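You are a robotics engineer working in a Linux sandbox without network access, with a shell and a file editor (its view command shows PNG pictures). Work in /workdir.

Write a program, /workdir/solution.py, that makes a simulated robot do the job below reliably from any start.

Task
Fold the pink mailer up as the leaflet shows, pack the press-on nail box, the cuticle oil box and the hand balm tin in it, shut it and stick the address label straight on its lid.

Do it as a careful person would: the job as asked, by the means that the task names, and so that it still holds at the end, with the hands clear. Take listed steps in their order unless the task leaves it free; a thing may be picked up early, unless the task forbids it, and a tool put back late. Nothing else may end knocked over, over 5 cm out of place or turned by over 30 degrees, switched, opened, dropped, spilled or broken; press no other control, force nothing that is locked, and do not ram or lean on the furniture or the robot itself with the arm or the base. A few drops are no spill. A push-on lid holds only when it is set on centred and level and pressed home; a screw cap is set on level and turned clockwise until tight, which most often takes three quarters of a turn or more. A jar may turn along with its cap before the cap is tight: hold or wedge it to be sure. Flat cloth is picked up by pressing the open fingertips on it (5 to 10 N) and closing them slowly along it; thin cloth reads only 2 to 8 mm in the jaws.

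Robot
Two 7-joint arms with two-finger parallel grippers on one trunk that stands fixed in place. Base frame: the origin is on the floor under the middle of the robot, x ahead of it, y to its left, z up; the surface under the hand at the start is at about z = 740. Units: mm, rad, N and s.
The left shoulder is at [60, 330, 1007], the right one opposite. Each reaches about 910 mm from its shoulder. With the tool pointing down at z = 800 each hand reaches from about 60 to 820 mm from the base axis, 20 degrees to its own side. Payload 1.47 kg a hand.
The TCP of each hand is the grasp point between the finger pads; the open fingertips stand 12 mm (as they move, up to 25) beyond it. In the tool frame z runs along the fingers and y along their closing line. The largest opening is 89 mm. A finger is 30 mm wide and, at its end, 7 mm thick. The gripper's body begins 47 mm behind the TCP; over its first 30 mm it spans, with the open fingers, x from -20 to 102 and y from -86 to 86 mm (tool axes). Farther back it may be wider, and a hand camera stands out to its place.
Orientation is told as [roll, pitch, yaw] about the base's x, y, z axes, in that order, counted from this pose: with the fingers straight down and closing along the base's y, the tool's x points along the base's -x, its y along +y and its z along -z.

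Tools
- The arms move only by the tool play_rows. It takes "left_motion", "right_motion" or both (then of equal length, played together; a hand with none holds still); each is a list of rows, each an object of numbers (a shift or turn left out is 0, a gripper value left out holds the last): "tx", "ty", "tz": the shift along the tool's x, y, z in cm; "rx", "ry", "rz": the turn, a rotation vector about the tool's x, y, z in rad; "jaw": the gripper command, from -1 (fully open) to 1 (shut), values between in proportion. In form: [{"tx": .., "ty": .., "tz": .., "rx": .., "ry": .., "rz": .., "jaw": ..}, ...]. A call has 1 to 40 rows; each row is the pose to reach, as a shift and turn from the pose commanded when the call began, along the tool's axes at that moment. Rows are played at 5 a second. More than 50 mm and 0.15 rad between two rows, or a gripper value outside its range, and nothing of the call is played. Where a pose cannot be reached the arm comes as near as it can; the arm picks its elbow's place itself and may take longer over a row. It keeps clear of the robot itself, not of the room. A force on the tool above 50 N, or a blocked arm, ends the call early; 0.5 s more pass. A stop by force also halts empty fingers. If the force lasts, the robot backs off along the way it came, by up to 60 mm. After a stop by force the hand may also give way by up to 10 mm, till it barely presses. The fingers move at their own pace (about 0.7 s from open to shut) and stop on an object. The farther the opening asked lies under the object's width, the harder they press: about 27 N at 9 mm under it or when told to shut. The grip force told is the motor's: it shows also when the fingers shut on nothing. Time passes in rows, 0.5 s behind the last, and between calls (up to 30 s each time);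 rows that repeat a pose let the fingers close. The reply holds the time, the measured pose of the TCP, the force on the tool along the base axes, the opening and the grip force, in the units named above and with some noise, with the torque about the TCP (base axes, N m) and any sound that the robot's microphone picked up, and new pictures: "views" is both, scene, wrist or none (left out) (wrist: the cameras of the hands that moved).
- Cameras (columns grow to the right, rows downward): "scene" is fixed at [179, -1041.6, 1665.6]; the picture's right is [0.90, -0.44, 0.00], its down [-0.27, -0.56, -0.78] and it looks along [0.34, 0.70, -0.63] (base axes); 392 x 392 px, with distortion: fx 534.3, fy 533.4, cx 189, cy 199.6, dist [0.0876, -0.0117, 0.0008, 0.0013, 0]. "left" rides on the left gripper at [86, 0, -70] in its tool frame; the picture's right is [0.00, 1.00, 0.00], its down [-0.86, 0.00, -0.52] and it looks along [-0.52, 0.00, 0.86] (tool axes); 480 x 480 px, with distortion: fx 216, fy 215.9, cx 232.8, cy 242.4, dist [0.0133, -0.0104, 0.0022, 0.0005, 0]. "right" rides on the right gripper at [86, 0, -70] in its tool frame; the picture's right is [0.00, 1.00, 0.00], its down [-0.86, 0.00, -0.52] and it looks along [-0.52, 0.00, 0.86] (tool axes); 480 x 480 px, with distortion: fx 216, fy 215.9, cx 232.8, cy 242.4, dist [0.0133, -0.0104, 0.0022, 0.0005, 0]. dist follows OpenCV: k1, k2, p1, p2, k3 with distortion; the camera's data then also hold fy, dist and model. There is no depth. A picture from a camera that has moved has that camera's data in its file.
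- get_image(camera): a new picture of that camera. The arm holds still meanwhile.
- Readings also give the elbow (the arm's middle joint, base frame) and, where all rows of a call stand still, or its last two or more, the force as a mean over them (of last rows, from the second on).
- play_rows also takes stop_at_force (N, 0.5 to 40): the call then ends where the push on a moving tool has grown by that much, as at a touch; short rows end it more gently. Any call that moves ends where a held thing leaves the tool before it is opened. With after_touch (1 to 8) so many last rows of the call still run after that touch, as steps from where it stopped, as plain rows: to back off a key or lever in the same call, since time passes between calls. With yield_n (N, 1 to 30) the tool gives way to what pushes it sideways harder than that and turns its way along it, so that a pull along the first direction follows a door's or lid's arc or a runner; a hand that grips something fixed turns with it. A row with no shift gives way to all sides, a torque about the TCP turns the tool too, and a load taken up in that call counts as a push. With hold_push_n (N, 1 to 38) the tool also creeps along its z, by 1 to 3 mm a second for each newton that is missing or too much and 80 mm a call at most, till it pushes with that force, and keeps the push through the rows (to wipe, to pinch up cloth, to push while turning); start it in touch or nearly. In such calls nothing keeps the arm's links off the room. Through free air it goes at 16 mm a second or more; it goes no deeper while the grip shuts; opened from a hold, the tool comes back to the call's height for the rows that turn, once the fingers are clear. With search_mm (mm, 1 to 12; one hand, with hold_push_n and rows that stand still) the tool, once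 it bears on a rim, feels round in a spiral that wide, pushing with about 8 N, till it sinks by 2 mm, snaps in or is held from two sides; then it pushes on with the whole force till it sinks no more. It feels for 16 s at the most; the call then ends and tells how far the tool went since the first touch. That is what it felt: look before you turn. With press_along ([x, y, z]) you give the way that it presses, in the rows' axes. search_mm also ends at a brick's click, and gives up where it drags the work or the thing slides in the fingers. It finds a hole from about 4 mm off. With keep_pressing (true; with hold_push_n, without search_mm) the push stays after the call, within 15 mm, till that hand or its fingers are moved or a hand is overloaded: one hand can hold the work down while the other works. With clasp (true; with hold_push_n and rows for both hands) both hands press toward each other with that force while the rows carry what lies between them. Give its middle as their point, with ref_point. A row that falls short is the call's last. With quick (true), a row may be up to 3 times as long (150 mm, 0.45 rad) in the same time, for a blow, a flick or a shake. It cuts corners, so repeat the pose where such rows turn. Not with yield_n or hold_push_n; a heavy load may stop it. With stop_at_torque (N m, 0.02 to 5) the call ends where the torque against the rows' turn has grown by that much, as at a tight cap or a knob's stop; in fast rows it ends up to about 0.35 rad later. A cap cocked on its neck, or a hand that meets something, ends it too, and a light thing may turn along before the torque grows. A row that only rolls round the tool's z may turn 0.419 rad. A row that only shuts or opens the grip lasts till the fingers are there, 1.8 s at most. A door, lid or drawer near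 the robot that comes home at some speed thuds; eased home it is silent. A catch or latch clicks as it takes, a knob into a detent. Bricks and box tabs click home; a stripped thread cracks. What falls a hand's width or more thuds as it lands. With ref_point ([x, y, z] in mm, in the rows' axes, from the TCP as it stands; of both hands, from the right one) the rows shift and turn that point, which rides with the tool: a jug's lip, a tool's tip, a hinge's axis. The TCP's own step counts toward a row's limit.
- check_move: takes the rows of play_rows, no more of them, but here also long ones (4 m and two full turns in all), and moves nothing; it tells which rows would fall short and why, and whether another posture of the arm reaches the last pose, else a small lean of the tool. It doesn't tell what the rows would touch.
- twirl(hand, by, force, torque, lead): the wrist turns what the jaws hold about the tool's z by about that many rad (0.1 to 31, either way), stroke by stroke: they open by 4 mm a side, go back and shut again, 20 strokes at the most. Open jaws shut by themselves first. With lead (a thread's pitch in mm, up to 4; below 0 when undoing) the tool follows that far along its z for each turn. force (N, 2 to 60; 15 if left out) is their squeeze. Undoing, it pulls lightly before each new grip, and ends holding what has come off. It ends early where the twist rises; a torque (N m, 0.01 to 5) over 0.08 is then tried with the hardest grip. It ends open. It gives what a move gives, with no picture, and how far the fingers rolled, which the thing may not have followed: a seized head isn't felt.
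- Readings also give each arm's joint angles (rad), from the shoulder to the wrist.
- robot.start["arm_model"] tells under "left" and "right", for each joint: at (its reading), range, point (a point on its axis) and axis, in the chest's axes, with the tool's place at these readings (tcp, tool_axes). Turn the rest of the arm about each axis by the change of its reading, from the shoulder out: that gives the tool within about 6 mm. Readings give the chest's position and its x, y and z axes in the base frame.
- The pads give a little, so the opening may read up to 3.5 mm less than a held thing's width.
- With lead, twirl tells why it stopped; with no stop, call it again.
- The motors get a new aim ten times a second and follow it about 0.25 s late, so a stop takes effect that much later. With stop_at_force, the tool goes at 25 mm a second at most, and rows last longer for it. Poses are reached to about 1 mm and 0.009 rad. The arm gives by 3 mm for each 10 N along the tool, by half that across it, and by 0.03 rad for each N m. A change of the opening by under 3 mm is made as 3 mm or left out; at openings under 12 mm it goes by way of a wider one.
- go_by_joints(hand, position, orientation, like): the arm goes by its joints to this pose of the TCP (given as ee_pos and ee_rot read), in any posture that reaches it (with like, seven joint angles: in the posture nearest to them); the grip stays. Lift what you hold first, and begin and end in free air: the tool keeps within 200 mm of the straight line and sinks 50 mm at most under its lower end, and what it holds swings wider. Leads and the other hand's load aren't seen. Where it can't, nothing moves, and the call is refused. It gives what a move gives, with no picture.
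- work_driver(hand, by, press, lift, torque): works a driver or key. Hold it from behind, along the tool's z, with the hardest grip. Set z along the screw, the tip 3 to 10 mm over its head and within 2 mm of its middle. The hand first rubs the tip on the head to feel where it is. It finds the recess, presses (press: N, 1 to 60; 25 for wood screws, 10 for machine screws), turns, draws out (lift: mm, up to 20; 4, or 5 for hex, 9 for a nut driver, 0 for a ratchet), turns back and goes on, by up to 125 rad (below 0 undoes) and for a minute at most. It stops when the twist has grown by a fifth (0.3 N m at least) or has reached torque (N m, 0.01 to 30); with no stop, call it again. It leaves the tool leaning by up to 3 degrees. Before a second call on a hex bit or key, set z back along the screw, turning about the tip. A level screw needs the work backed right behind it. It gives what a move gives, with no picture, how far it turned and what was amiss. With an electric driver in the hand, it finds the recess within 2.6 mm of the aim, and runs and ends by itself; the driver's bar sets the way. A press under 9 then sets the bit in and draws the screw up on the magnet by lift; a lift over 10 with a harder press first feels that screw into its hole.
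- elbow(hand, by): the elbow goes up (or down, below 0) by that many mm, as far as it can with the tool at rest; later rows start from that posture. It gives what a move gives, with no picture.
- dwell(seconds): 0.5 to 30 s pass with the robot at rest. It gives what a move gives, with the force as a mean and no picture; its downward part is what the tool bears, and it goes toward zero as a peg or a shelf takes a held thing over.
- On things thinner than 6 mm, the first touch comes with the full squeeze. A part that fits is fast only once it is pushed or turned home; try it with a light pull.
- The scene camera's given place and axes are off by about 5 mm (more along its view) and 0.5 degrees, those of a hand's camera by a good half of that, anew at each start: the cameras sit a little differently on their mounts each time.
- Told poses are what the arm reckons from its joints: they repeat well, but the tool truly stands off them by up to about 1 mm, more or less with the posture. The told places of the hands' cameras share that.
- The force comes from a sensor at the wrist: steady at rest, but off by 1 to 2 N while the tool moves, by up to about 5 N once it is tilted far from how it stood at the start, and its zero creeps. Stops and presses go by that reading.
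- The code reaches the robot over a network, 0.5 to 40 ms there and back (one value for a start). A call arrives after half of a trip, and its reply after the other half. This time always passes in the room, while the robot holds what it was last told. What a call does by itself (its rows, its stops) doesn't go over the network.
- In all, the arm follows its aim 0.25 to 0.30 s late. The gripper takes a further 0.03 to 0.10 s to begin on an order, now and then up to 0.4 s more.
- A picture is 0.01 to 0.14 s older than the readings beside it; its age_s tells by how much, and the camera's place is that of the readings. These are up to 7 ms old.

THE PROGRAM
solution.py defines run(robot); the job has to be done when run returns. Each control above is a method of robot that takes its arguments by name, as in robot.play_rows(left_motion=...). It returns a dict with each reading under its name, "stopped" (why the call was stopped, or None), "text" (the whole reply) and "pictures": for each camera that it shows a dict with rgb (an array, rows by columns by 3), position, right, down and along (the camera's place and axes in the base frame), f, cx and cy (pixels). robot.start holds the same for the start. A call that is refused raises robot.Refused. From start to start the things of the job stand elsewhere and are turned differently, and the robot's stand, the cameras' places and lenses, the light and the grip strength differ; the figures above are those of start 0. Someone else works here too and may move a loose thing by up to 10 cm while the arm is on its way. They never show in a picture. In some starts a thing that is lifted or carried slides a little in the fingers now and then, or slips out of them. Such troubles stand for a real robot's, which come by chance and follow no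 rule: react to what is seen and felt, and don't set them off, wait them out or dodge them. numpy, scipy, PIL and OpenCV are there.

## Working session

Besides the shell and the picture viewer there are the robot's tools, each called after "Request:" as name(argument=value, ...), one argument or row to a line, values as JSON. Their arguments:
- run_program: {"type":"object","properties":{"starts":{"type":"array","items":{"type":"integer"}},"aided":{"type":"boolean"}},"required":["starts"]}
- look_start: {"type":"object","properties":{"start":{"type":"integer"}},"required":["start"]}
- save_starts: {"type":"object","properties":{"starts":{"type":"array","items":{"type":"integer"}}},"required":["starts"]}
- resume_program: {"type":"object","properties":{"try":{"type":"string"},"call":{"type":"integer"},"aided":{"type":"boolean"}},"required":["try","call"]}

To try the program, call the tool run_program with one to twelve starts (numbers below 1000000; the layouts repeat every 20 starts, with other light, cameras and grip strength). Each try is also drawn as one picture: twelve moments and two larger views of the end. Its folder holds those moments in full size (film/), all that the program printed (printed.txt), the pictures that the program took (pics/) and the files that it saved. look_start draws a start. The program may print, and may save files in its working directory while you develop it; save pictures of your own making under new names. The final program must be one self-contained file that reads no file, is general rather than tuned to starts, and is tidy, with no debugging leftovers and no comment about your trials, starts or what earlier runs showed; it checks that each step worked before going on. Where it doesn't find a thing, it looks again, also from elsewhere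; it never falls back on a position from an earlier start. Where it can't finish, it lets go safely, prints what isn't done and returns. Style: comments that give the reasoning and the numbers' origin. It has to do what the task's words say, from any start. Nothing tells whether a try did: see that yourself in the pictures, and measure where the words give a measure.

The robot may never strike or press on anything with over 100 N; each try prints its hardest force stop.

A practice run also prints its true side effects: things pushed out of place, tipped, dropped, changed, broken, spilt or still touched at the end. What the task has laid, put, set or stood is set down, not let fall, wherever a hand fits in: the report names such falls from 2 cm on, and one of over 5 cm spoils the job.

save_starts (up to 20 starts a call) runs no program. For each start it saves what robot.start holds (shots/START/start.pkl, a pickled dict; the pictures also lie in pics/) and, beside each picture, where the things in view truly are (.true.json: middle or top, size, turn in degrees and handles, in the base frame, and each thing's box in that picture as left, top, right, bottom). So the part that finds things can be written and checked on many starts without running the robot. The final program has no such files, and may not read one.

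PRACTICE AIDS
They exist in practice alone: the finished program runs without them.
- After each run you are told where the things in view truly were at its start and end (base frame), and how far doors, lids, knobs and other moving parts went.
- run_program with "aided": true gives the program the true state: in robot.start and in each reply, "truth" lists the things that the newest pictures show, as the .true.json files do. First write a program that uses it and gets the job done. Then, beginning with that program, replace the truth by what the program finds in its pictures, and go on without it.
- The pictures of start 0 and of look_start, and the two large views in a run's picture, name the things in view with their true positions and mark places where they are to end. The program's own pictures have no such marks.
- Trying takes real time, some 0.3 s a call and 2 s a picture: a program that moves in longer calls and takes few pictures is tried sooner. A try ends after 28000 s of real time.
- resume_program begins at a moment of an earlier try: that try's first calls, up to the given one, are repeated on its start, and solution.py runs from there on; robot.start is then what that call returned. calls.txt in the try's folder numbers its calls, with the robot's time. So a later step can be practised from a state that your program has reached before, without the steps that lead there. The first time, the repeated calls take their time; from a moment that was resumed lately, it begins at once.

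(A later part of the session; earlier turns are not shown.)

Request:
run_program(
  starts=[1,3,16,19],
  aided=true,
)

```text
start 1: the program ran to its end; ended at 129 s after 62 calls; force stops 0; side effects: nail mailer is still touched; picture: runs/065_start1/film.png
truly, at the start (base frame, mm): pink mailer middle [591.0, -167.0, 741.0], turned -109.0 degrees; press-on nail box middle [573.0, 176.0, 748.0], turned 54.0 degrees; pink mailer inside top [595.0, -168.0, 743.0], turned -109.0 degrees; cuticle oil box middle [668.0, 158.0, 750.0], turned -67.0 degrees; hand balm tin middle [765.0, 102.0, 749.0], turned -95.0 degrees; address label middle [614.0, -435.0, 815.0], turned -96.0 degrees; pink mailer left front ear middle [549.0, -23.0, 741.0], turned to -0.0 degrees (shut 90.0, open 0.0); pink mailer left inner wall middle [656.0, 16.0, 741.0], turned to 0.0 degrees (shut 90.0, open 0.0); pink mailer left wall top middle [645.0, -15.0, 741.0], turned to 0.0 degrees (shut 90.0, open 0.0); pink mailer right front ear middle [469.0, -252.0, 741.0], turned to -0.0 degrees (shut 90.0, open 0.0); pink mailer left outer wall middle [634.0, -46.0, 741.0], turned to -0.0 degrees (shut 90.0, open 0.0); pink mailer front wall middle [508.0, -137.0, 741.0], turned to 0.0 degrees (shut 90.0, open 0.0); pink mailer right outer wall middle [549.0, -287.0, 741.0], turned to -0.0 degrees (shut 90.0, open 0.0); pink mailer right wall top middle [538.0, -318.0, 741.0], turned to 0.0 degrees (shut 90.0, open 0.0); pink mailer right inner wall middle [527.0, -349.0, 741.0], turned to 0.0 degrees (shut 90.0, open 0.0); pink mailer left back ear middle [714.0, -81.0, 741.0], turned to 0.0 degrees (shut 90.0, open 0.0)
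truly, at the end (base frame, mm): pink mailer middle [542.0, -108.0, 741.0], turned -103.0 degrees; press-on nail box middle [573.0, 176.0, 748.0], turned 54.0 degrees; pink mailer inside top [546.0, -109.0, 743.0], turned -103.0 degrees; cuticle oil box middle [668.0, 158.0, 750.0], turned -67.0 degrees; hand balm tin middle [765.0, 102.0, 749.0], turned -95.0 degrees; address label middle [614.0, -435.0, 815.0], turned -96.0 degrees; pink mailer right outer wall middle [514.0, -233.0, 742.0], turned to 0.0 degrees (shut 90.0, open 0.0); pink mailer right back ear middle [601.0, -246.0, 742.0], turned to 0.0 degrees (shut 90.0, open 0.0); pink mailer back wall middle [629.0, -128.0, 742.0], turned to 0.0 degrees (shut 90.0, open 0.0); pink mailer right wall top middle [507.0, -265.0, 742.0], turned to 0.0 degrees (shut 90.0, open 0.0); pink mailer right inner wall middle [500.0, -297.0, 742.0], turned to 0.0 degrees (shut 90.0, open 0.0); pink mailer right front ear middle [430.0, -208.0, 742.0], turned to 0.0 degrees (shut 90.0, open 0.0); pink mailer front wall middle [456.0, -89.0, 742.0], turned to 0.5 degrees (shut 90.0, open 0.0); pink mailer right lid wing middle [691.0, -253.0, 742.0], turned to 0.0 degrees (shut 90.0, open 0.0); pink mailer lid middle [713.0, -147.0, 742.0], turned to -0.0 degrees (shut 90.0, open 0.0); pink mailer left back ear middle [654.0, -9.0, 742.0], turned to 0.0 degrees (shut 90.0, open 0.0)
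truly, parts that move: pink mailer left front ear turns from 90 (shut) to 0 (open) degrees: -0 at the start, -0 to -0 on the way, -0 at the end; pink mailer left inner wall turns from 90 (shut) to 0 (open) degrees: 0 at the start, 0 to 0 on the way, 0 at the end; pink mailer left wall top turns from 90 (shut) to 0 (open) degrees: 0 at the start, 0 to 0 on the way, 0 at the end; pink mailer right front ear turns from 90 (shut) to 0 (open) degrees: -0 at the start, -0 to -0 on the way, 0 at the end; pink mailer left outer wall turns from 90 (shut) to 0 (open) degrees: -0 at the start, -0 to -0 on the way, -0 at the end; pink mailer front wall turns from 90 (shut) to 0 (open) degrees: 0 at the start, 0 to 0.9 on the way, 0.5 at the end; pink mailer right outer wall turns from 90 (shut) to 0 (open) degrees: -0 at the start, -0 to -0 on the way, 0 at the end; pink mailer right wall top turns from 90 (shut) to 0 (open) degrees: 0 at the start, 0 to 0 on the way, 0 at the end
TROUBLE in 1 raise the front wall call 60 the front wall could not be raised

start 3: the program ran to its end; ended at 130 s after 66 calls; force stops 1, the hardest at 50 N; side effects: nail mailer front is still touched; nail mailer right back ear is still touched; picture: runs/065_start3/film.png
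truly, at the start (base frame, mm): pink mailer middle [553.0, 11.0, 741.0], turned -81.0 degrees; press-on nail box middle [516.0, 360.0, 748.0], turned -118.0 degrees; pink mailer inside top [557.0, 11.0, 743.0], turned -81.0 degrees; cuticle oil box middle [615.0, 373.0, 750.0], turned -75.0 degrees; hand balm tin middle [713.0, 284.0, 749.0], turned -83.0 degrees; address label middle [553.0, -314.0, 815.0], turned -61.0 degrees; pink mailer left inner wall middle [523.0, 201.0, 741.0], turned to 0.0 degrees (shut 90.0, open 0.0); pink mailer right front ear middle [486.0, -123.0, 741.0], turned to -0.0 degrees (shut 90.0, open 0.0); pink mailer front wall middle [466.0, -3.0, 741.0], turned to 0.0 degrees (shut 90.0, open 0.0); pink mailer left wall top middle [528.0, 169.0, 741.0], turned to 0.0 degrees (shut 90.0, open 0.0); pink mailer left outer wall middle [533.0, 137.0, 741.0], turned to -0.0 degrees (shut 90.0, open 0.0); pink mailer left back ear middle [620.0, 144.0, 741.0], turned to 0.0 degrees (shut 90.0, open 0.0); pink mailer right outer wall middle [573.0, -116.0, 741.0], turned to -0.0 degrees (shut 90.0, open 0.0); pink mailer right wall top middle [578.0, -148.0, 741.0], turned to 0.0 degrees (shut 90.0, open 0.0); pink mailer left front ear middle [448.0, 117.0, 741.0], turned to -0.0 degrees (shut 90.0, open 0.0); pink mailer right inner wall middle [583.0, -180.0, 741.0], turned to 0.0 degrees (shut 90.0, open 0.0)
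truly, at the end (base frame, mm): pink mailer middle [452.0, 64.0, 742.0], turned -90.0 degrees; press-on nail box middle [516.0, 360.0, 748.0], turned -118.0 degrees; pink mailer inside top [456.0, 64.0, 743.0], turned -90.0 degrees; cuticle oil box middle [615.0, 373.0, 750.0], turned -75.0 degrees; hand balm tin middle [713.0, 284.0, 749.0], turned -83.0 degrees; address label middle [553.0, -314.0, 815.0], turned -61.0 degrees; pink mailer front wall middle [393.0, 64.0, 771.0], turned to 90.5 degrees (shut 90.0, open 0.0); pink mailer right back ear middle [533.0, -56.0, 759.0], turned to 3.1 degrees (shut 90.0, open 0.0); pink mailer left front ear middle [392.0, 185.0, 770.0], turned to 0.0 degrees (shut 90.0, open 0.0); pink mailer right wall top middle [453.0, -97.0, 742.0], turned to 0.2 degrees (shut 90.0, open 0.0); pink mailer right lid wing middle [605.0, -44.0, 812.0], turned to 0.4 degrees (shut 90.0, open 0.0); pink mailer right inner wall middle [453.0, -129.0, 742.0], turned to 0.1 degrees (shut 90.0, open 0.0); pink mailer right outer wall middle [452.0, -64.0, 742.0], turned to 0.3 degrees (shut 90.0, open 0.0); pink mailer left outer wall middle [451.0, 192.0, 742.0], turned to 0.0 degrees (shut 90.0, open 0.0); pink mailer right front ear middle [419.0, -34.0, 770.0], turned to 84.4 degrees (shut 90.0, open 0.0); pink mailer left wall top middle [451.0, 225.0, 742.0], turned to 0.0 degrees (shut 90.0, open 0.0)
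truly, parts that move: pink mailer left inner wall turns from 90 (shut) to 0 (open) degrees: 0 at the start, 0 to 0 on the way, 0 at the end; pink mailer right front ear turns from 90 (shut) to 0 (open) degrees: -0 at the start, -0.1 to 84.5 on the way, 84.4 at the end; pink mailer front wall turns from 90 (shut) to 0 (open) degrees: 0 at the start, 0 to 90.5 on the way, 90.5 at the end; pink mailer left wall top turns from 90 (shut) to 0 (open) degrees: 0 at the start, 0 to 0 on the way, 0 at the end; pink mailer left outer wall turns from 90 (shut) to 0 (open) degrees: -0 at the start, -0.7 to -0 on the way, 0 at the end; pink mailer left back ear turns from 90 (shut) to 0 (open) degrees: 0 at the start, 0 to 1.2 on the way, 1.2 at the end; pink mailer right outer wall turns from 90 (shut) to 0 (open) degrees: -0 at the start, -1.7 to 1.3 on the way, 0.3 at the end; pink mailer right wall top turns from 90 (shut) to 0 (open) degrees: 0 at the start, 0 to 0.2 on the way, 0.2 at the end
TROUBLE in 3 fold the right ears in call 64 a move was stopped: stopped in row 7 (right hand): the force on the tool passed its limit at 50 N (the readings are from after the stop); the commanded pose is now the measured one

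start 16: the program ran to its end; ended at 490 s after 258 calls; force stops 0; side effects: none; picture: runs/065_start16/film.png
truly, at the start (base frame, mm): pink mailer middle [496.0, 41.0, 741.0], turned -95.0 degrees; press-on nail box middle [462.0, 344.0, 748.0], turned 173.0 degrees; pink mailer inside top [500.0, 40.0, 743.0], turned -95.0 degrees; cuticle oil box middle [575.0, 414.0, 750.0], turned -143.0 degrees; hand balm tin middle [626.0, 315.0, 749.0], turned -91.0 degrees; address label middle [517.0, -253.0, 815.0], turned -77.0 degrees; pink mailer right outer wall middle [483.0, -87.0, 741.0], turned to -0.0 degrees (shut 90.0, open 0.0); pink mailer right wall top middle [480.0, -119.0, 741.0], turned to 0.0 degrees (shut 90.0, open 0.0); pink mailer right front ear middle [397.0, -71.0, 741.0], turned to -0.0 degrees (shut 90.0, open 0.0); pink mailer right inner wall middle [477.0, -151.0, 741.0], turned to 0.0 degrees (shut 90.0, open 0.0); pink mailer right back ear middle [571.0, -88.0, 741.0], turned to 0.0 degrees (shut 90.0, open 0.0); pink mailer front wall middle [408.0, 49.0, 741.0], turned to 0.0 degrees (shut 90.0, open 0.0); label feeder middle [567.0, -242.0, 777.0], turned -77.0 degrees; pink mailer back wall middle [584.0, 32.0, 741.0], turned to -0.0 degrees (shut 90.0, open 0.0); pink mailer left inner wall middle [514.0, 233.0, 741.0], turned to 0.0 degrees (shut 90.0, open 0.0); pink mailer right lid wing middle [661.0, -84.0, 741.0], turned to 0.0 degrees (shut 90.0, open 0.0)
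truly, at the end (base frame, mm): pink mailer middle [473.0, 17.0, 741.0], turned -89.0 degrees; address label middle [474.0, -3.0, 808.0], turned -92.0 degrees; pink mailer lid middle [474.0, 17.0, 805.0], turned to 83.9 degrees (shut 90.0, open 0.0); pink mailer right wall top middle [475.0, -79.0, 801.0], turned to 80.9 degrees (shut 90.0, open 0.0); pink mailer right lid wing middle [472.0, -69.0, 784.0], turned to 92.9 degrees (shut 90.0, open 0.0); pink mailer tuck flap middle [417.0, 15.0, 784.0], turned to 95.1 degrees (shut 90.0, open 0.0); pink mailer right inner wall middle [475.0, -75.0, 773.0], turned to 98.4 degrees (shut 90.0, open 0.0); pink mailer right outer wall middle [475.0, -82.0, 771.0], turned to 89.6 degrees (shut 90.0, open 0.0); pink mailer back wall middle [531.0, 18.0, 771.0], turned to 91.1 degrees (shut 90.0, open 0.0); pink mailer front wall middle [414.0, 15.0, 771.0], turned to 89.5 degrees (shut 90.0, open 0.0); pink mailer left wall top middle [471.0, 112.0, 801.0], turned to 80.5 degrees (shut 90.0, open 0.0); pink mailer left inner wall middle [471.0, 108.0, 773.0], turned to 98.7 degrees (shut 90.0, open 0.0); pink mailer left outer wall middle [471.0, 115.0, 771.0], turned to 89.6 degrees (shut 90.0, open 0.0); label feeder middle [567.0, -242.0, 777.0], turned -77.0 degrees; mailer leaflet middle [909.0, 46.0, 873.0], turned -85.0 degrees
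truly, parts that move: pink mailer right outer wall turns from 90 (shut) to 0 (open) degrees: -0 at the start, -2.3 to 90.4 on the way, 89.6 at the end; pink mailer right wall top turns from 90 (shut) to 0 (open) degrees: 0 at the start, 0 to 99.1 on the way, 80.9 at the end; pink mailer right front ear turns from 90 (shut) to 0 (open) degrees: -0 at the start, -0 to 90.3 on the way, 89.5 at the end; pink mailer right inner wall turns from 90 (shut) to 0 (open) degrees: 0 at the start, 0 to 100.9 on the way, 98.4 at the end; pink mailer right back ear turns from 90 (shut) to 0 (open) degrees: 0 at the start, 0 to 90.2 on the way, 89.5 at the end; pink mailer front wall turns from 90 (shut) to 0 (open) degrees: 0 at the start, -23.1 to 90.5 on the way, 89.5 at the end; pink mailer back wall turns from 90 (shut) to 0 (open) degrees: -0 at the start, -0.1 to 93.4 on the way, 91.1 at the end; pink mailer left inner wall turns from 90 (shut) to 0 (open) degrees: 0 at the start, 0 to 100.2 on the way, 98.7 at the end
DONE

start 19: the program ran to its end; ended at 195 s after 101 calls; force stops 1, the hardest at 50 N; side effects: nail mailer front is still touched; picture: runs/065_start19/film.png
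truly, at the start (base frame, mm): pink mailer middle [507.0, -167.0, 741.0], turned -57.0 degrees; press-on nail box middle [451.0, 178.0, 748.0], turned 115.0 degrees; pink mailer inside top [510.0, -165.0, 743.0], turned -57.0 degrees; cuticle oil box middle [555.0, 234.0, 750.0], turned 9.0 degrees; hand balm tin middle [639.0, 122.0, 749.0], turned -96.0 degrees; address label middle [482.0, -438.0, 815.0], turned -100.0 degrees; pink mailer front wall middle [433.0, -216.0, 741.0], turned to 0.0 degrees (shut 90.0, open 0.0); pink mailer right front ear middle [500.0, -317.0, 741.0], turned to -0.0 degrees (shut 90.0, open 0.0); pink mailer left front ear middle [367.0, -114.0, 741.0], turned to -0.0 degrees (shut 90.0, open 0.0); pink mailer right outer wall middle [577.0, -275.0, 741.0], turned to -0.0 degrees (shut 90.0, open 0.0); pink mailer left outer wall middle [437.0, -60.0, 741.0], turned to -0.0 degrees (shut 90.0, open 0.0); label feeder middle [533.0, -446.0, 777.0], turned -100.0 degrees; pink mailer right wall top middle [595.0, -302.0, 741.0], turned to 0.0 degrees (shut 90.0, open 0.0); pink mailer left wall top middle [419.0, -33.0, 741.0], turned to 0.0 degrees (shut 90.0, open 0.0); pink mailer back wall middle [581.0, -119.0, 741.0], turned to -0.0 degrees (shut 90.0, open 0.0); pink mailer right inner wall middle [612.0, -329.0, 741.0], turned to 0.0 degrees (shut 90.0, open 0.0)
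truly, at the end (base frame, mm): pink mailer middle [410.0, -114.0, 742.0], turned -91.0 degrees; press-on nail box middle [461.0, 184.0, 748.0], turned 129.0 degrees; pink mailer inside top [414.0, -114.0, 743.0], turned -91.0 degrees; cuticle oil box middle [555.0, 234.0, 750.0], turned 9.0 degrees; hand balm tin middle [639.0, 122.0, 749.0], turned -96.0 degrees; address label middle [471.0, -457.0, 815.0], turned -91.0 degrees; pink mailer front wall middle [351.0, -112.0, 772.0], turned to 89.4 degrees (shut 90.0, open 0.0); pink mailer left back ear middle [495.0, 5.0, 757.0], turned to 0.2 degrees (shut 90.0, open 0.0); pink mailer right front ear middle [348.0, -234.0, 771.0], turned to 0.3 degrees (shut 90.0, open 0.0); pink mailer left lid wing middle [569.0, -9.0, 807.0], turned to 1.3 degrees (shut 90.0, open 0.0); pink mailer left wall top middle [414.0, 47.0, 742.0], turned to -0.3 degrees (shut 90.0, open 0.0); pink mailer left inner wall middle [414.0, 79.0, 742.0], turned to -0.4 degrees (shut 90.0, open 0.0); pink mailer left outer wall middle [413.0, 14.0, 742.0], turned to 0.5 degrees (shut 90.0, open 0.0); pink mailer right outer wall middle [407.0, -242.0, 742.0], turned to 0.0 degrees (shut 90.0, open 0.0); pink mailer left front ear middle [379.0, -16.0, 771.0], turned to 84.6 degrees (shut 90.0, open 0.0); pink mailer right wall top middle [407.0, -275.0, 742.0], turned to 0.2 degrees (shut 90.0, open 0.0)
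truly, parts that move: pink mailer front wall turns from 90 (shut) to 0 (open) degrees: 0 at the start, 0 to 92.2 on the way, 89.4 at the end; pink mailer right front ear turns from 90 (shut) to 0 (open) degrees: -0 at the start, -0 to 0.7 on the way, 0.3 at the end; pink mailer left front ear turns from 90 (shut) to 0 (open) degrees: -0 at the start, -0 to 84.6 on the way, 84.6 at the end; pink mailer right outer wall turns from 90 (shut) to 0 (open) degrees: -0 at the start, -1.5 to 1.5 on the way, 0 at the end; pink mailer left outer wall turns from 90 (shut) to 0 (open) degrees: -0 at the start, -1.1 to 0.7 on the way, 0.5 at the end; pink mailer right wall top turns from 90 (shut) to 0 (open) degrees: 0 at the start, 0 to 0.2 on the way, 0.2 at the end; pink mailer left wall top turns from 90 (shut) to 0 (open) degrees: 0 at the start, -0.6 to 0 on the way, -0.3 at the end; pink mailer back wall turns from 90 (shut) to 0 (open) degrees: -0 at the start, -0 to 90.7 on the way, 36.2 at the end
TROUBLE in 4 fold the left ears in call 99 a move was stopped: stopped in row 7 (left hand): the force on the tool passed its limit at 50 N (the readings are from after the stop); the commanded pose is now the measured one
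```

```bash
cd /workdir; python3 lc.py 065_1 "==== STEP 1" 70
```

```text
==== STEP 1 raise the front wall call 16
ROOM [ 515.6 -115.   740.4]
#17 push_to_edge:733/fly t=20.2  l5r5   |l[707 -26 883] F[0 0 -1] w0.0/19 q[40 47 -16 69 7 47 99] |r[600 -352 885] F[0 0 0] w0.0/19 q[146 -25 -141 104 -25 61 125] T (591 -167 741 -109 0)
FIT pink mailer agree 942 like 0.99 [0.99, 0.99] x=591.5 y=-166.7 yaw=-109.7 ERR [ 0.5  0.3 -0.7] 
#20 push_to_edge:737 t=22.6  l3r3   |l[708 -27 769] F[0 0 0] w0.0/19 q[39 59 -14 67 8 40 100] |r[600 -352 768] F[0 0 0] w0.0/19 q[148 -37 -144 107 -37 49 134]
#21 push_to_edge:740 t=27.2  l20r20 push=4  |l[580 54 766] F[2 -1 3] w0.0/18 q[46 41 -19 94 9 50 114] |r[578 -287 766] F[1 -4 6] w0.0/19 q[149 -36 -139 113 -42 47 126] T (516 -117 742 -90 0)
#22 push_to_edge:741 t=29.4  l4r4   |l[583 57 881] F[0 0 0] w0.0/18 q[47 32 -22 90 6 64 115] |r[582 -286 883] F[0 0 0] w0.0/20 q[142 -24 -129 110 -30 59 117] T (515 -115 742 -90 0)
FIT pink mailer agree 972 like 0.99 [0.99, 0.99] x=514.6 y=-115.0 yaw=-90.4 ERR [-0.4  0.  -0.4] 
ROOM [ 515.6 -115.   740.4]
#25 raise_front_wall:783/hover/fly t=31.1  l3   |l[496 120 950] F[0 0 0] w0.0/18 q[49 4 -24 116 2 61 114]
#26 raise_front_wall:783/hover/fly t=36.5  l24  
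#27 pin:756/fly t=38.4  r5   |r[546 -183 807] F[0 0 -1] w0.0/19 q[142 -45 -126 104 -13 61 112]
#28 pin:757 t=39.2  r1   |r[546 -183 772] F[0 0 0] w0.0/19 q[144 -49 -129 104 -15 58 112]
#29 pin:758/press t=41.0  r6 push=25 keepTrue  |r[547 -183 769] F[-8 -3 24] w0.0/19 q[144 -50 -129 104 -15 58 113] T (516 -114 741 -90 0)
#30 raise_front_wall:785/fly t=43.4  l7   |l[347 -59 795] F[0 0 0] w0.0/19 q[68 15 -8 134 -64 28 27]
#31 raise_front_wall:787 t=52.8  l40   |l[375 -59 850] F[0 0 0] w0.0/19 q[61 9 -4 133 -55 32 14] |r[550 -182 769] F[-3 -1 25] w0.0/19 q[144 -50 -129 103 -16 58 113] T (524 -111 741 -94 0)
#32 raise_front_wall:789/inspect/hover/fly t=54.6  l6   |l[496 120 950] F[0 0 0] w88.7/0 q[40 4 -14 116 1 61 -66]
#33 raise_front_wall:789/inspect/hover/fly t=60.0  l24  
#34 raise_front_wall:789/inspect/hover/fly t=62.1  l3   |l[495 27 952] F[0 0 0] w88.7/0 q[45 12 -11 104 3 63 123]
FIT pink mailer agree 588 like 0.99 [0.98, 0.99] x=523.4 y=-112.2 yaw=-94.0 front=25.6 ERR [-0.6 -1.2 -0. ] 
#37 raise_front_wall:783/hover/fly t=64.4  l3   |l[520 124 950] F[0 0 0] w0.0/20 q[39 8 -15 111 2 61 112]
#38 raise_front_wall:783/hover/fly t=69.8  l24  
#39 pin:756/fly t=71.5  r1   |r[549 -184 795] F[0 0 0] w0.0/19 q[142 -46 -127 106 -13 58 115] T (523 -112 742 -94 0)
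#40 pin:757 t=72.3  r1   |r[551 -182 775] F[0 0 0] w0.0/19 q[143 -49 -128 105 -14 56 115]
#41 pin:758/press t=74.1  r6 push=25 keepTrue  |r[552 -183 769] F[-8 -3 25] w0.0/18 q[144 -50 -129 104 -15 57 116] T (523 -112 741 -94 0)
#42 raise_front_wall:785/fly t=76.9  l7   |l[360 -47 795] F[0 0 0] w0.0/19 q[56 14 0 135 -71 26 26]
#43 raise_front_wall:787 t=86.4  l40   |l[386 -50 850] F[-1 0 0] w0.0/19 q[50 8 4 134 -59 29 11] |r[556 -181 769] F[-3 -1 25] w0.0/19 q[144 -50 -129 104 -15 56 116] T (534 -109 741 -99 0)
#44 raise_front_wall:789/inspect/hover/fly t=89.2  l6   |l[520 124 951] F[0 0 0] w88.7/0 q[29 7 -5 111 1 62 -71]
#45 raise_front_wall:789/inspect/hover/fly t=94.6  l24  
#46 raise_front_wall:789/inspect/hover/fly t=95.8  l3   |l[513 29 951] F[0 0 1] w88.7/0 q[46 15 -14 101 4 64 121]
FIT pink mailer agree 603 like 0.99 [0.98, 0.99] x=533.1 y=-110.2 yaw=-99.1 front=18.5 ERR [-0.9 -1.2 -0.1] 
#49 raise_front_wall:783/hover/fly t=98.2  l3   |l[550 124 951] F[0 0 0] w0.0/20 q[39 13 -17 104 4 63 110]
#50 raise_front_wall:783/hover/fly t=104.4  l24  
#51 pin:756/fly t=106.0  r1   |r[554 -182 797] F[0 0 0] w0.0/19 q[141 -46 -126 107 -12 55 119] T (532 -109 742 -99 0)
#52 pin:757 t=106.8  r1   |r[555 -184 774] F[0 0 -1] w0.0/19 q[142 -48 -128 107 -14 53 119]
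#53 pin:758/press t=108.7  r6 push=25 keepTrue  |r[556 -183 769] F[-9 -5 26] w0.0/19 q[143 -49 -129 106 -14 53 119] T (533 -109 741 -99 0)
#54 raise_front_wall:785/fly t=110.7  l7   |l[375 -34 795] F[0 0 0] w0.0/19 q[49 14 3 137 -78 22 25]
#55 raise_front_wall:787 t=119.4  l40   |l[401 -37 850] F[0 0 0] w0.0/20 q[46 8 4 136 -63 23 7] |r[560 -183 769] F[-2 -3 25] w0.0/19 q[143 -49 -129 106 -14 53 119] T (542 -109 741 -103 0)
#56 raise_front_wall:789/inspect/hover/fly t=121.2  l6   |l[550 125 951] F[0 0 0] w88.4/0 q[24 12 -1 104 0 63 -77]
#57 raise_front_wall:789/inspect/hover/fly t=126.8  l25   T (542 -108 741 -103 0)
#58 raise_front_wall:789/inspect/hover/fly t=128.1  l3   |l[535 32 951] F[0 0 0] w88.4/0 q[46 19 -16 96 5 65 118]
FIT pink mailer agree 603 like 0.99 [0.98, 0.99] x=541.4 y=-109.4 yaw=-102.7 front=20.0 ERR [-0.6 -1.4  0.3] 
TROUBLE the front wall could not be raised
```

View /workdir/runs/065_start1/film.png

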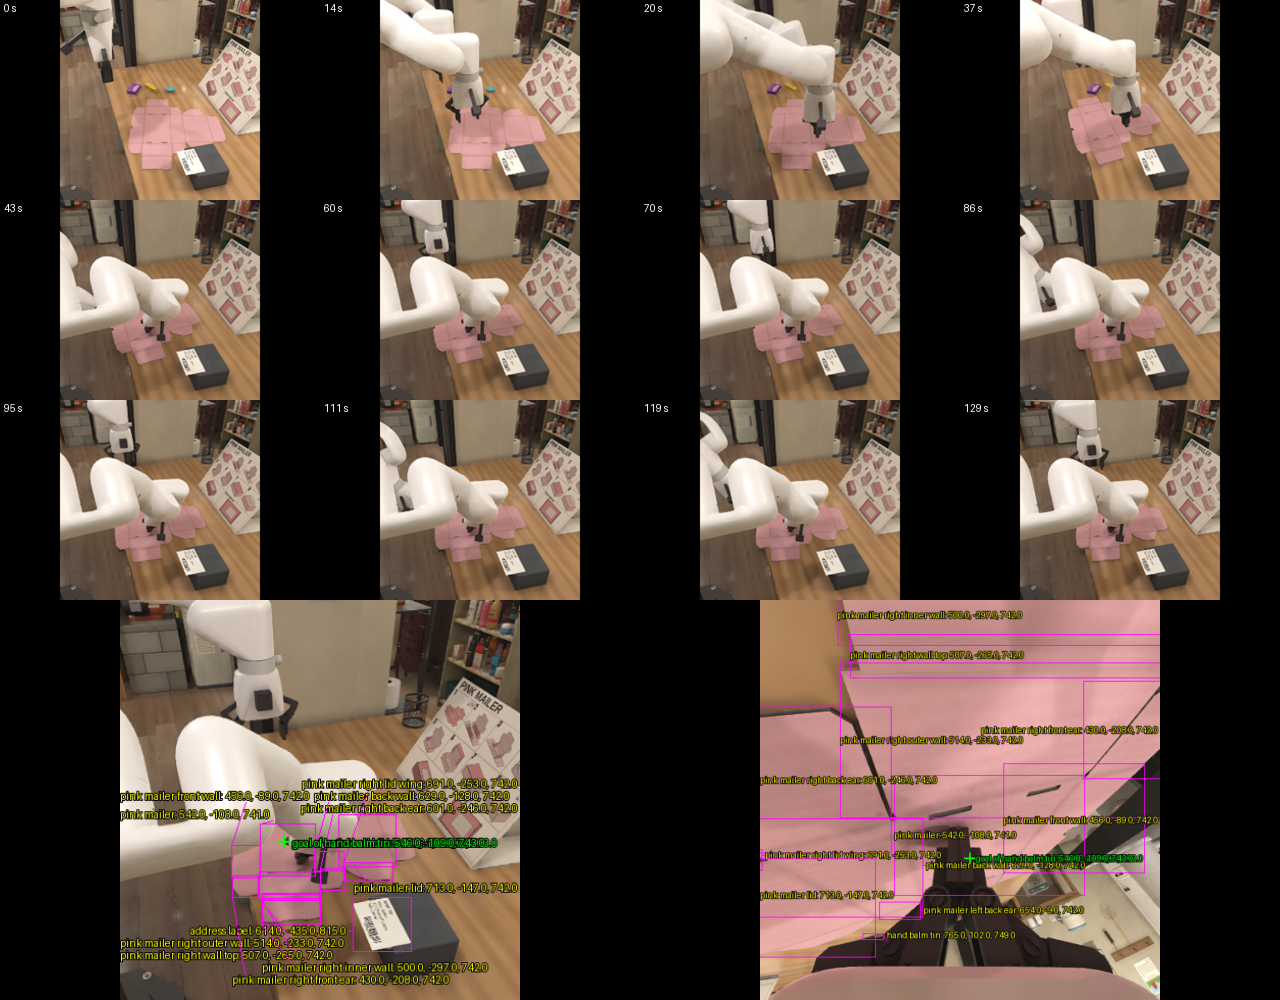

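```bash
cd /workdir; python3 lc.py 065_3 "==== STEP 2" 40; echo; python3 lc.py 065_19 "==== STEP 1" 42
```

```text
==== STEP 2 raise the back wall call 44
ROOM [400.   20.  739.8]
#45 slide:675 t=81.5  l6   |l[341 59 798] F[0 0 1] w2.9/24 q[-102 0 145 153 48 20 88] |r[444 -190 936] F[0 0 0] w88.9/0 q[40 -10 -19 133 -4 57 114] T FW=90 (400 22 742 -90 0)
#46 pin:756/fly t=83.8  r5   |r[498 -49 808] F[-1 0 -1] w0.0/22 q[34 29 -13 107 38 61 92]
#47 pin:757 t=85.3  r1   |r[497 -48 773] F[0 0 -1] w0.0/21 q[34 33 -12 107 40 58 89]
#48 pin:758/press t=87.1  r6 push=25 keepTrue  |r[498 -48 769] F[-10 -6 26] w0.0/21 q[34 34 -12 106 40 58 90]
#49 crease_back_wall:826 t=91.6  l20   |l[478 60 916] F[-10 8 12] w5.8/25 q[-112 -6 137 123 31 50 95] |r[503 -49 769] F[1 -2 22] w0.0/21 q[33 35 -12 105 40 59 90] T BW=91 FW=5 (469 23 800 -93 91)
#50 crease_back_wall:828 t=93.5  r6   |l[481 59 909] F[0 0 0] w2.9/23 q[-112 -6 138 125 32 47 95] |r[506 -208 901] F[0 0 -1] w0.0/21 q[24 16 -21 109 28 76 84] T BW=55 FW=32 ROW=-2 (510 22 802 -90 59)
#51 crease_back_wall:829 t=97.1  l11   |l[585 59 854] F[-1 1 2] w3.2/23 q[-146 -54 147 64 50 98 96] T BW=37 FW=88 (607 21 773 -90 32)
ROOM [452.1  60.  739.8]
#52 crease_back_wall:831 t=103.8  l30   |l[394 98 798] F[-1 0 2] w3.2/23 q[-92 -7 123 146 53 30 76] T BW=36 FW=90 (452 61 742 -90 0)
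#53 crease_back_wall:837/inspect/hover/fly t=105.1  r4   |r[432 -176 949] F[0 0 -1] w88.6/0 q[35 -12 -12 132 -3 59 118] T BW=37 (452 62 742 -90 0)
#54 crease_back_wall:837/inspect/hover/fly t=112.3  r33  
#55 crease_back_wall:837/inspect/hover/fly t=114.2  r3   |r[432 -82 949] F[0 0 0] w88.6/0 q[67 -3 -32 123 -2 60 -120]
FIT pink mailer agree 540 like 0.98 [0.98, 0.98] x=452.4 y=60.1 yaw=-89.5 back=37.2 lid=-0.6 front=87.6 ERR [ 0.4 -1.9  0.5]
==== STEP 3 fold the right ears in call 57
ROOM [452.1  60.  739.8]
#58 slide:675 t=115.8  l3  
#59 fold_ears:889/inspect/hover/fly t=116.5  r1  
FIT pink mailer agree 549 like 0.99 [0.98, 1.0] x=451.8 y=60.7 yaw=-89.8 back=37.2 lid=-1.0 front=89.4 ERR [-0.2 -1.3  0.2]
#62 fold_ears:902/fly t=119.5  r4   |r[365 -68 856] F[0 0 0] w0.0/20 q[75 -10 -39 149 12 30 -154]
#63 fold_ears:903 t=125.6  r26   |r[420 -66 846] F[0 0 -1] w0.0/20 q[29 2 3 139 23 33 -167] T RFE=84
#64 fold_ears:905 t=129.8  r7  !! stopped in row 7 (right hand): the force on the tool passed its limit at 50 N (the readings are from after the stop) |l[393 101 798] F[0 1 1] w2.9/24 q[-91 -7 122 147 51 29 77] |r[547 -102 761] F[-1 -1 1] w0.0/0 q[-51 69 66 120 -42 29 -149] T RBE=3 (452 64 742 -90 0)
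TROUBLE a move was stopped: stopped in row 7 (right hand): the force on the tool passed its limit at 50 N (the readings are from after the stop); the commanded pose is now the measured one


==== STEP 1 raise the front wall call 17
ROOM [ 414.8 -170.   739.6]
#18 push_to_edge:733/fly t=27.1  l6r6   |l[470 14 883] F[0 0 0] w0.0/22 q[35 19 4 106 -4 62 164] |r[658 -272 884] F[0 0 0] w0.0/19 q[151 -36 -133 93 -37 63 86] T (507 -167 741 -57 0)
FIT pink mailer agree 882 like 0.99 [0.99, 0.99] x=506.4 y=-168.0 yaw=-56.8 ERR [-0.6 -1.   0.2] 
#21 push_to_edge:737 t=28.7  l3r3   |l[471 14 767] F[0 0 0] w0.0/22 q[33 30 6 110 -7 47 167] |r[658 -273 767] F[0 0 0] w0.0/19 q[155 -46 -140 96 -45 51 92]
#22 push_to_edge:740 t=33.9  l23r23 push=4  |l[477 2 766] F[-1 3 6] w0.0/22 q[31 31 10 109 -15 45 140] |r[477 -341 766] F[2 0 4] w0.0/19 q[134 -19 -135 138 -37 34 120] T (404 -165 742 -87 0)
#23 push_to_edge:741 t=35.3  l4r4   |l[481 1 882] F[0 0 0] w0.0/22 q[30 21 11 104 -10 61 136] |r[482 -341 882] F[0 0 0] w0.0/20 q[120 5 -119 135 -4 48 94] T (404 -166 742 -87 0)
FIT pink mailer agree 828 like 0.99 [0.99, 0.99] x=404.3 y=-166.8 yaw=-86.9 ERR [ 0.3 -0.8  0.1] 
ROOM [ 414.8 -165.   739.6]
#26 raise_front_wall:783/hover/fly t=37.1  l4   |l[371 66 948] F[0 0 0] w0.0/22 q[28 -11 12 132 3 59 128]
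#27 raise_front_wall:783/hover/fly t=42.5  l24  
#28 pin:756/fly t=44.1  r5   |r[440 -234 807] F[0 0 0] w0.0/19 q[129 -25 -123 129 1 55 96]
#29 pin:757 t=45.0  r1   |r[440 -234 772] F[0 0 0] w0.0/19 q[133 -30 -129 129 -2 50 96]
#30 pin:758/press t=46.8  r6 push=25 keepTrue  |r[440 -234 769] F[-6 -2 24] w0.0/19 q[134 -30 -129 129 -3 50 97] T (404 -166 741 -87 0)
#31 raise_front_wall:785/fly t=49.0  l7   |l[233 -118 792] F[1 0 0] w0.0/22 q[62 20 18 127 -58 46 39]
#32 raise_front_wall:787 t=58.4  l40   |l[261 -114 849] F[0 0 0] w0.0/22 q[58 12 19 127 -52 48 27] |r[445 -233 769] F[0 1 26] w0.0/18 q[134 -30 -129 129 -3 50 97] T FW=52 (417 -162 741 -93 0)
#33 raise_front_wall:789/inspect/hover/fly t=60.2  l6   |l[373 67 949] F[0 0 0] w88.9/0 q[40 -10 0 131 0 59 -47]
#34 raise_front_wall:789/inspect/hover/fly t=65.4  l23  
#35 raise_front_wall:789/inspect/hover/fly t=67.4  l3   |l[378 -28 949] F[0 0 0] w88.9/0 q[31 3 18 116 -1 61 139]
FIT pink mailer agree 612 like 0.99 [0.99, 0.99] x=416.1 y=-161.9 yaw=-92.6 front=51.6 ERR [-0.9  0.1  0.4]
#38 raise_front_wall:783/hover/fly t=69.7  l3   |l[408 74 949] F[0 0 0] w0.0/23 q[25 -6 12 126 1 59 125]
#39 raise_front_wall:783/hover/fly t=75.0  l24  
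#40 pin:756/fly t=75.8  r1   |r[444 -232 798] F[0 0 0] w0.0/19 q[128 -25 -123 131 3 50 98] T (416 -162 742 -93 0)
#41 pin:757 t=76.6  r1   |r[445 -232 773] F[0 0 0] w0.0/19 q[131 -30 -127 131 0 47 100]
#42 pin:758/press t=78.4  r6 push=25 keepTrue  |r[446 -232 769] F[-7 -3 24] w0.0/19 q[132 -30 -128 130 -1 47 101] T (416 -162 741 -93 0)
#43 raise_front_wall:785/fly t=81.2  l7   |l[252 -93 794] F[0 0 0] w0.0/23 q[53 16 22 133 -65 41 35]
#44 raise_front_wall:787 t=90.6  l40   |l[280 -96 849] F[0 0 0] w0.0/23 q[49 9 23 133 -56 42 23] |r[448 -231 769] F[-4 -1 25] w0.0/18 q[132 -30 -128 130 -2 47 101] T FW=61 (420 -161 741 -95 0)
#45 raise_front_wall:789/inspect/hover/fly t=92.4  l6   |l[408 74 950] F[0 0 0] w88.9/0 q[32 -6 4 126 1 59 -57]
#46 raise_front_wall:789/inspect/hover/fly t=97.8  l24   T (421 -161 741 -95 0)
#47 raise_front_wall:789/inspect/hover/fly t=99.8  l3   |l[404 -20 950] F[0 0 0] w88.9/0 q[27 5 19 114 -2 61 137]
FIT pink mailer agree 633 like 0.99 [0.99, 0.99] x=419.8 y=-160.6 yaw=-95.1 front=61.1 ERR [-1.2  0.4 -0.1]
#50 raise_front_wall:791/fly t=101.4  l3   |l[367 -97 848] F[0 0 0] w69.5/0 q[27 14 25 127 18 27 120]
#51 raise_front_wall:792 t=103.2  l2   |l[365 -118 792] F[0 0 0] w69.5/0 q[33 24 21 125 17 19 120]
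#52 raise_front_wall:793 t=105.5  l7   |l[366 -115 799] F[-2 0 0] w2.9/25 q[32 22 21 126 18 20 120] T FW=90 (421 -160 742 -95 0)
#53 raise_front_wall:794/hover/fly t=107.5  r6   |r[377 -393 941] F[0 0 0] w88.9/0 q[120 38 -137 146 28 66 55] T (421 -161 742 -95 0)
#54 raise_front_wall:794/hover/fly t=108.7 elbow  hand=right by=200 !! right hand out of reach, approached as far as the arm can: row 1
#55 ease:257 t=109.5  l1   |l[366 -116 799] F[-1 1 3] w3.3/25 q[33 22 21 126 18 19 120]
FIT pink mailer agree 786 like 1.0 [0.99, 1.0] x=420.1 y=-162.4 yaw=-95.4 front=87.3 ERR [-0.9 -1.4 -0.4]
==== STEP 2 raise the back wall call 57
ROOM [350.8 -85.  739.6]
#58 slide:675 t=112.0  l8   |l[292 -44 799] F[0 0 0] w3.3/25 q[28 8 30 147 35 12 114] T (351 -83 742 -90 0)
#59 pin:756/fly t=114.0  r7   |r[448 -152 807] F[0 0 1] w0.0/19 q[150 -23 -135 127 12 51 100] T (352 -83 742 -90 0)
```

```bash
cd /workdir; python3 lc.py 065_19 "#59 " 40 | cut -c1-260; echo; python3 lc.py 065_16 "==== STEP 2" 12
```

```text
#59 pin:756/fly t=114.0  r7   |l[292 -44 799] F[0 0 0] w2.9/25 q[28 7 30 147 35 12 114] |r[448 -152 807] F[0 0 1] w0.0/19 q[150 -23 -135 127 12 51 100] T FW=90 (352 -83 742 -90 0)
#60 pin:757 t=114.8  r1   |r[448 -153 773] F[0 0 0] w0.0/19 q[153 -27 -138 127 10 46 100] T (351 -83 742 -90 0)
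#61 pin:758/press t=116.6  r6 push=25 keepTrue  |r[448 -153 769] F[-7 -4 25] w0.0/19 q[153 -28 -139 127 9 46 100] T FW=89 (352 -83 742 -90 0)
#62 crease_back_wall:826 t=121.3  l20   |l[431 -43 916] F[-9 6 9] w5.5/27 q[19 8 22 120 21 44 115] |r[453 -154 769] F[1 -3 25] w0.0/19 q[154 -29 -140 125 8 47 101] T BW=91 FW=8 (420 -83 800 -93 91)
#63 crease_back_wall:828 t=123.1  r6   |l[434 -43 910] F[0 0 0] w2.9/25 q[19 8 21 121 21 42 116] |r[456 -315 904] F[0 -1 0] w0.0/19 q[133 -9 -139 120 14 75 82] T BW=54 FW=34 (462 -84 804 -90 59)
#64 crease_back_wall:829 t=125.9  l11   |l[538 -44 855] F[-2 0 2] w2.9/25 q[16 51 17 67 20 83 120] T BW=34 FW=89 (557 -84 775 -90 34)
ROOM [ 440.8 -120.   739.6]
#65 crease_back_wall:831 t=132.5  l30   |l[385 -79 799] F[-1 0 1] w3.3/25 q[24 21 25 128 19 21 120] T BW=37 FW=92 (442 -120 742 -90 0)
#66 crease_back_wall:837/inspect/hover/fly t=133.9  r4   |r[421 -355 949] F[0 0 0] w88.9/0 q[135 25 -142 139 17 62 76] T (442 -119 742 -90 0)
#67 crease_back_wall:837/inspect/hover/fly t=134.9 elbow  hand=right by=200 !! right hand out of reach, approached as far as the arm can: row 1
#68 crease_back_wall:837/inspect/hover/fly t=142.1  r33  
#69 crease_back_wall:837/inspect/hover/fly t=143.3  r3   |r[420 -260 949] F[0 0 0] w88.9/0 q[152 23 -144 138 15 62 -157]
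FIT pink mailer agree 495 like 1.0 [0.99, 1.0] x=441.4 y=-120.0 yaw=-89.7 back=37.3 lid=-1.4 front=89.9 ERR [-0.6 -1.   0.3]
==== STEP 3 fold the right ears in call 71
ROOM [ 450.8 -105.   739.6]
#72 slide:675 t=144.8  l3   |l[395 -63 798] F[-1 -1 1] w3.3/25 q[21 20 25 129 20 21 117] T (452 -104 742 -90 0)
#73 fold_ears:889/inspect/hover/fly t=145.6  r1   |r[430 -245 949] F[0 0 0] w88.9/0 q[151 21 -142 136 14 61 -154]
FIT pink mailer agree 507 like 1.0 [0.99, 1.0] x=450.9 y=-104.6 yaw=-89.7 back=37.6 lid=-2.0 front=89.5 ERR [-1.1 -0.6  0.3]
#76 fold_ears:902/fly t=147.2  r4  !! right hand out of reach, approached as far as the arm can: row 3 (row 3: joint 1, 7 at its end (1 is at the shoulder); short by 9.0 mm and 0.052 rad) |r[386 -236 886] F[0 0 0] w0.0/22 q[175 21 -164 151 20 49 -175]
#77 fold_ears:903 t=148.0  r27  !! right hand out of reach, approached as far as the arm can: row 1 (row 1: joint 1, 7 at its end (1 is at the shoulder); short by 24.0 mm and 0.052 rad) |r[384 -233 876] F[0 0 0] w0.0/23 q[175 19 -163 152 21 47 -176]
#78 fold_ears:905 t=148.8  r7  !! right hand out of reach, approached as far as the arm can: row 1 (row 1: joint 1, 7 at its end (1 is at the shoulder); short by 30.0 mm and 0.14 rad)
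#79 fold_ears:906 t=149.5  r29  !! right hand out of reach, approached as far as the arm can: row 1 (row 1: joint 1, 7 at its end (1 is at the shoulder); short by 35.0 mm and 0.105 rad) |r[390 -232 872] F[0 0 0] w0.0/23 q[175 18 -163 152 21 46 -175]
#80 fold_ears:908/inspect/hover/fly t=150.7  r3   |r[432 -244 950] F[0 0 0] w88.9/0 q[153 20 -143 136 14 61 -154]
FIT pink mailer agree 414 like 0.97 [0.97, 0.98] x=450.8 y=-104.5 yaw=-89.7 back=37.1 lid=-1.4 front=89.6 front ear+1=85.0 back ear+1=83.3 ERR [-1.2 -0.5  0.3]
==== STEP 4 fold the left ears in call 82
#83 hand_over:858/hover/fly t=152.4  r3   |r[432 -340 949] F[0 0 0] w29.9/0 q[147 20 -151 138 11 61 -166]
#84 hand_over:858/hover/fly t=159.4  r32  
#85 hand_over:858/hover/fly t=160.8 elbow  hand=right by=200 !! right hand out of reach, approached as far as the arm can: row 1
#86 hand_over:859/fly t=162.3  r5   |r[392 -165 854] F[0 0 0] w29.9/0 q[151 16 -132 150 47 45 73]
#87 hand_over:860 t=163.3  r2   |r[392 -143 799] F[0 0 0] w29.9/0 q[148 0 -123 151 43 27 76]
#88 hand_over:861/grip t=165.3  r5   |r[392 -144 799] F[2 0 0] w3.3/25 q[148 0 -123 151 43 27 76] T FW=91 (450 -105 742 -90 0)
#89 let_go:869/grip t=167.8  l4   |l[392 -64 799] F[0 0 0] w24.9/0 q[22 20 25 130 20 21 117] T FW=89 (451 -104 742 -90 1)
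#90 let_go:870 t=169.6  l2   |l[398 -40 863] F[0 0 0] w24.9/0 q[17 9 26 130 24 32 115]
ROOM [ 410.8 -110.   739.6]
#91 slide:675 t=171.2  r5   |r[352 -149 799] F[0 0 1] w3.3/25 q[151 12 -122 157 58 32 67] T BW=36 (411 -110 742 -90 1)
#92 fold_ears:889/inspect/hover/fly t=172.8  l5   |l[392 126 949] F[0 0 0] w88.9/0 q[11 -15 19 135 6 60 117]
#93 fold_ears:889/inspect/hover/fly t=179.8  l32  
#94 fold_ears:889/inspect/hover/fly t=181.8  l3   |l[392 30 950] F[0 0 0] w88.9/0 q[41 -3 1 123 0 60 -113]
FIT pink mailer agree 525 like 0.99 [0.98, 0.99] x=410.3 y=-110.2 yaw=-90.1 back=36.1 lid=-1.0 front=87.1 ERR [-0.7 -0.2 -0.1]
#97 fold_ears:902/fly t=184.5  l4   |l[325 17 857] F[0 0 0] w0.0/22 q[47 -7 0 148 21 30 -151]

==== STEP 2 raise the back wall call 45
ROOM [353.   50.  740.3]
#46 slide:675 t=76.2  l6   |l[292 91 798] F[-1 0 0] w2.7/24 q[19 -10 27 163 59 21 82] |r[397 -155 936] F[0 0 0] w88.9/0 q[28 -15 -1 138 0 57 118] T FW=90 (352 51 742 -90 0)
#47 pin:756/fly t=77.9  r5   |r[451 -18 810] F[0 0 -1] w0.0/21 q[27 23 2 115 34 53 99]
#48 pin:757 t=78.7  r1   |r[452 -18 776] F[1 0 0] w0.0/22 q[27 28 2 115 35 49 96]
#49 pin:758/press t=80.5  r6 push=25 keepTrue  |r[452 -18 768] F[-7 -6 26] w0.0/21 q[27 29 2 115 36 49 96] T FW=89
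#50 crease_back_wall:826 t=85.0  l20   |l[430 92 916] F[-11 6 10] w4.3/25 q[4 -6 21 135 29 48 95] |r[456 -18 768] F[0 -3 21] w0.0/21 q[27 30 2 113 35 50 96] T BW=93 FW=2 (420 52 800 -92 93)
#51 crease_back_wall:828 t=86.9  r6   |l[435 90 916] F[-3 0 6] w3.1/24 q[4 -6 21 135 29 46 96] |r[459 -179 901] F[1 -1 0] w0.0/22 q[16 7 -7 120 26 70 89] T BW=92 (432 50 800 -90 92)
#52 crease_back_wall:829 t=89.7  l11   |l[544 93 865] F[3 1 11] w3.1/24 q[3 38 16 85 19 81 107] T FW=-23 LOW=-2 L=6 ROW=-2 (468 51 782 -90 144)
ROOM [398.   95.  740.3]
#53 crease_back_wall:831 t=96.3  l30   |l[339 136 797] F[-1 1 1] w3.1/24 q[13 -8 18 160 50 26 76] T BW=58 FW=90 (397 96 742 -90 0)
#54 crease_back_wall:837/inspect/hover/fly t=97.8  r4   |r[379 -140 951] F[1 0 0] w88.9/0 q[23 -18 7 138 3 60 122]
```

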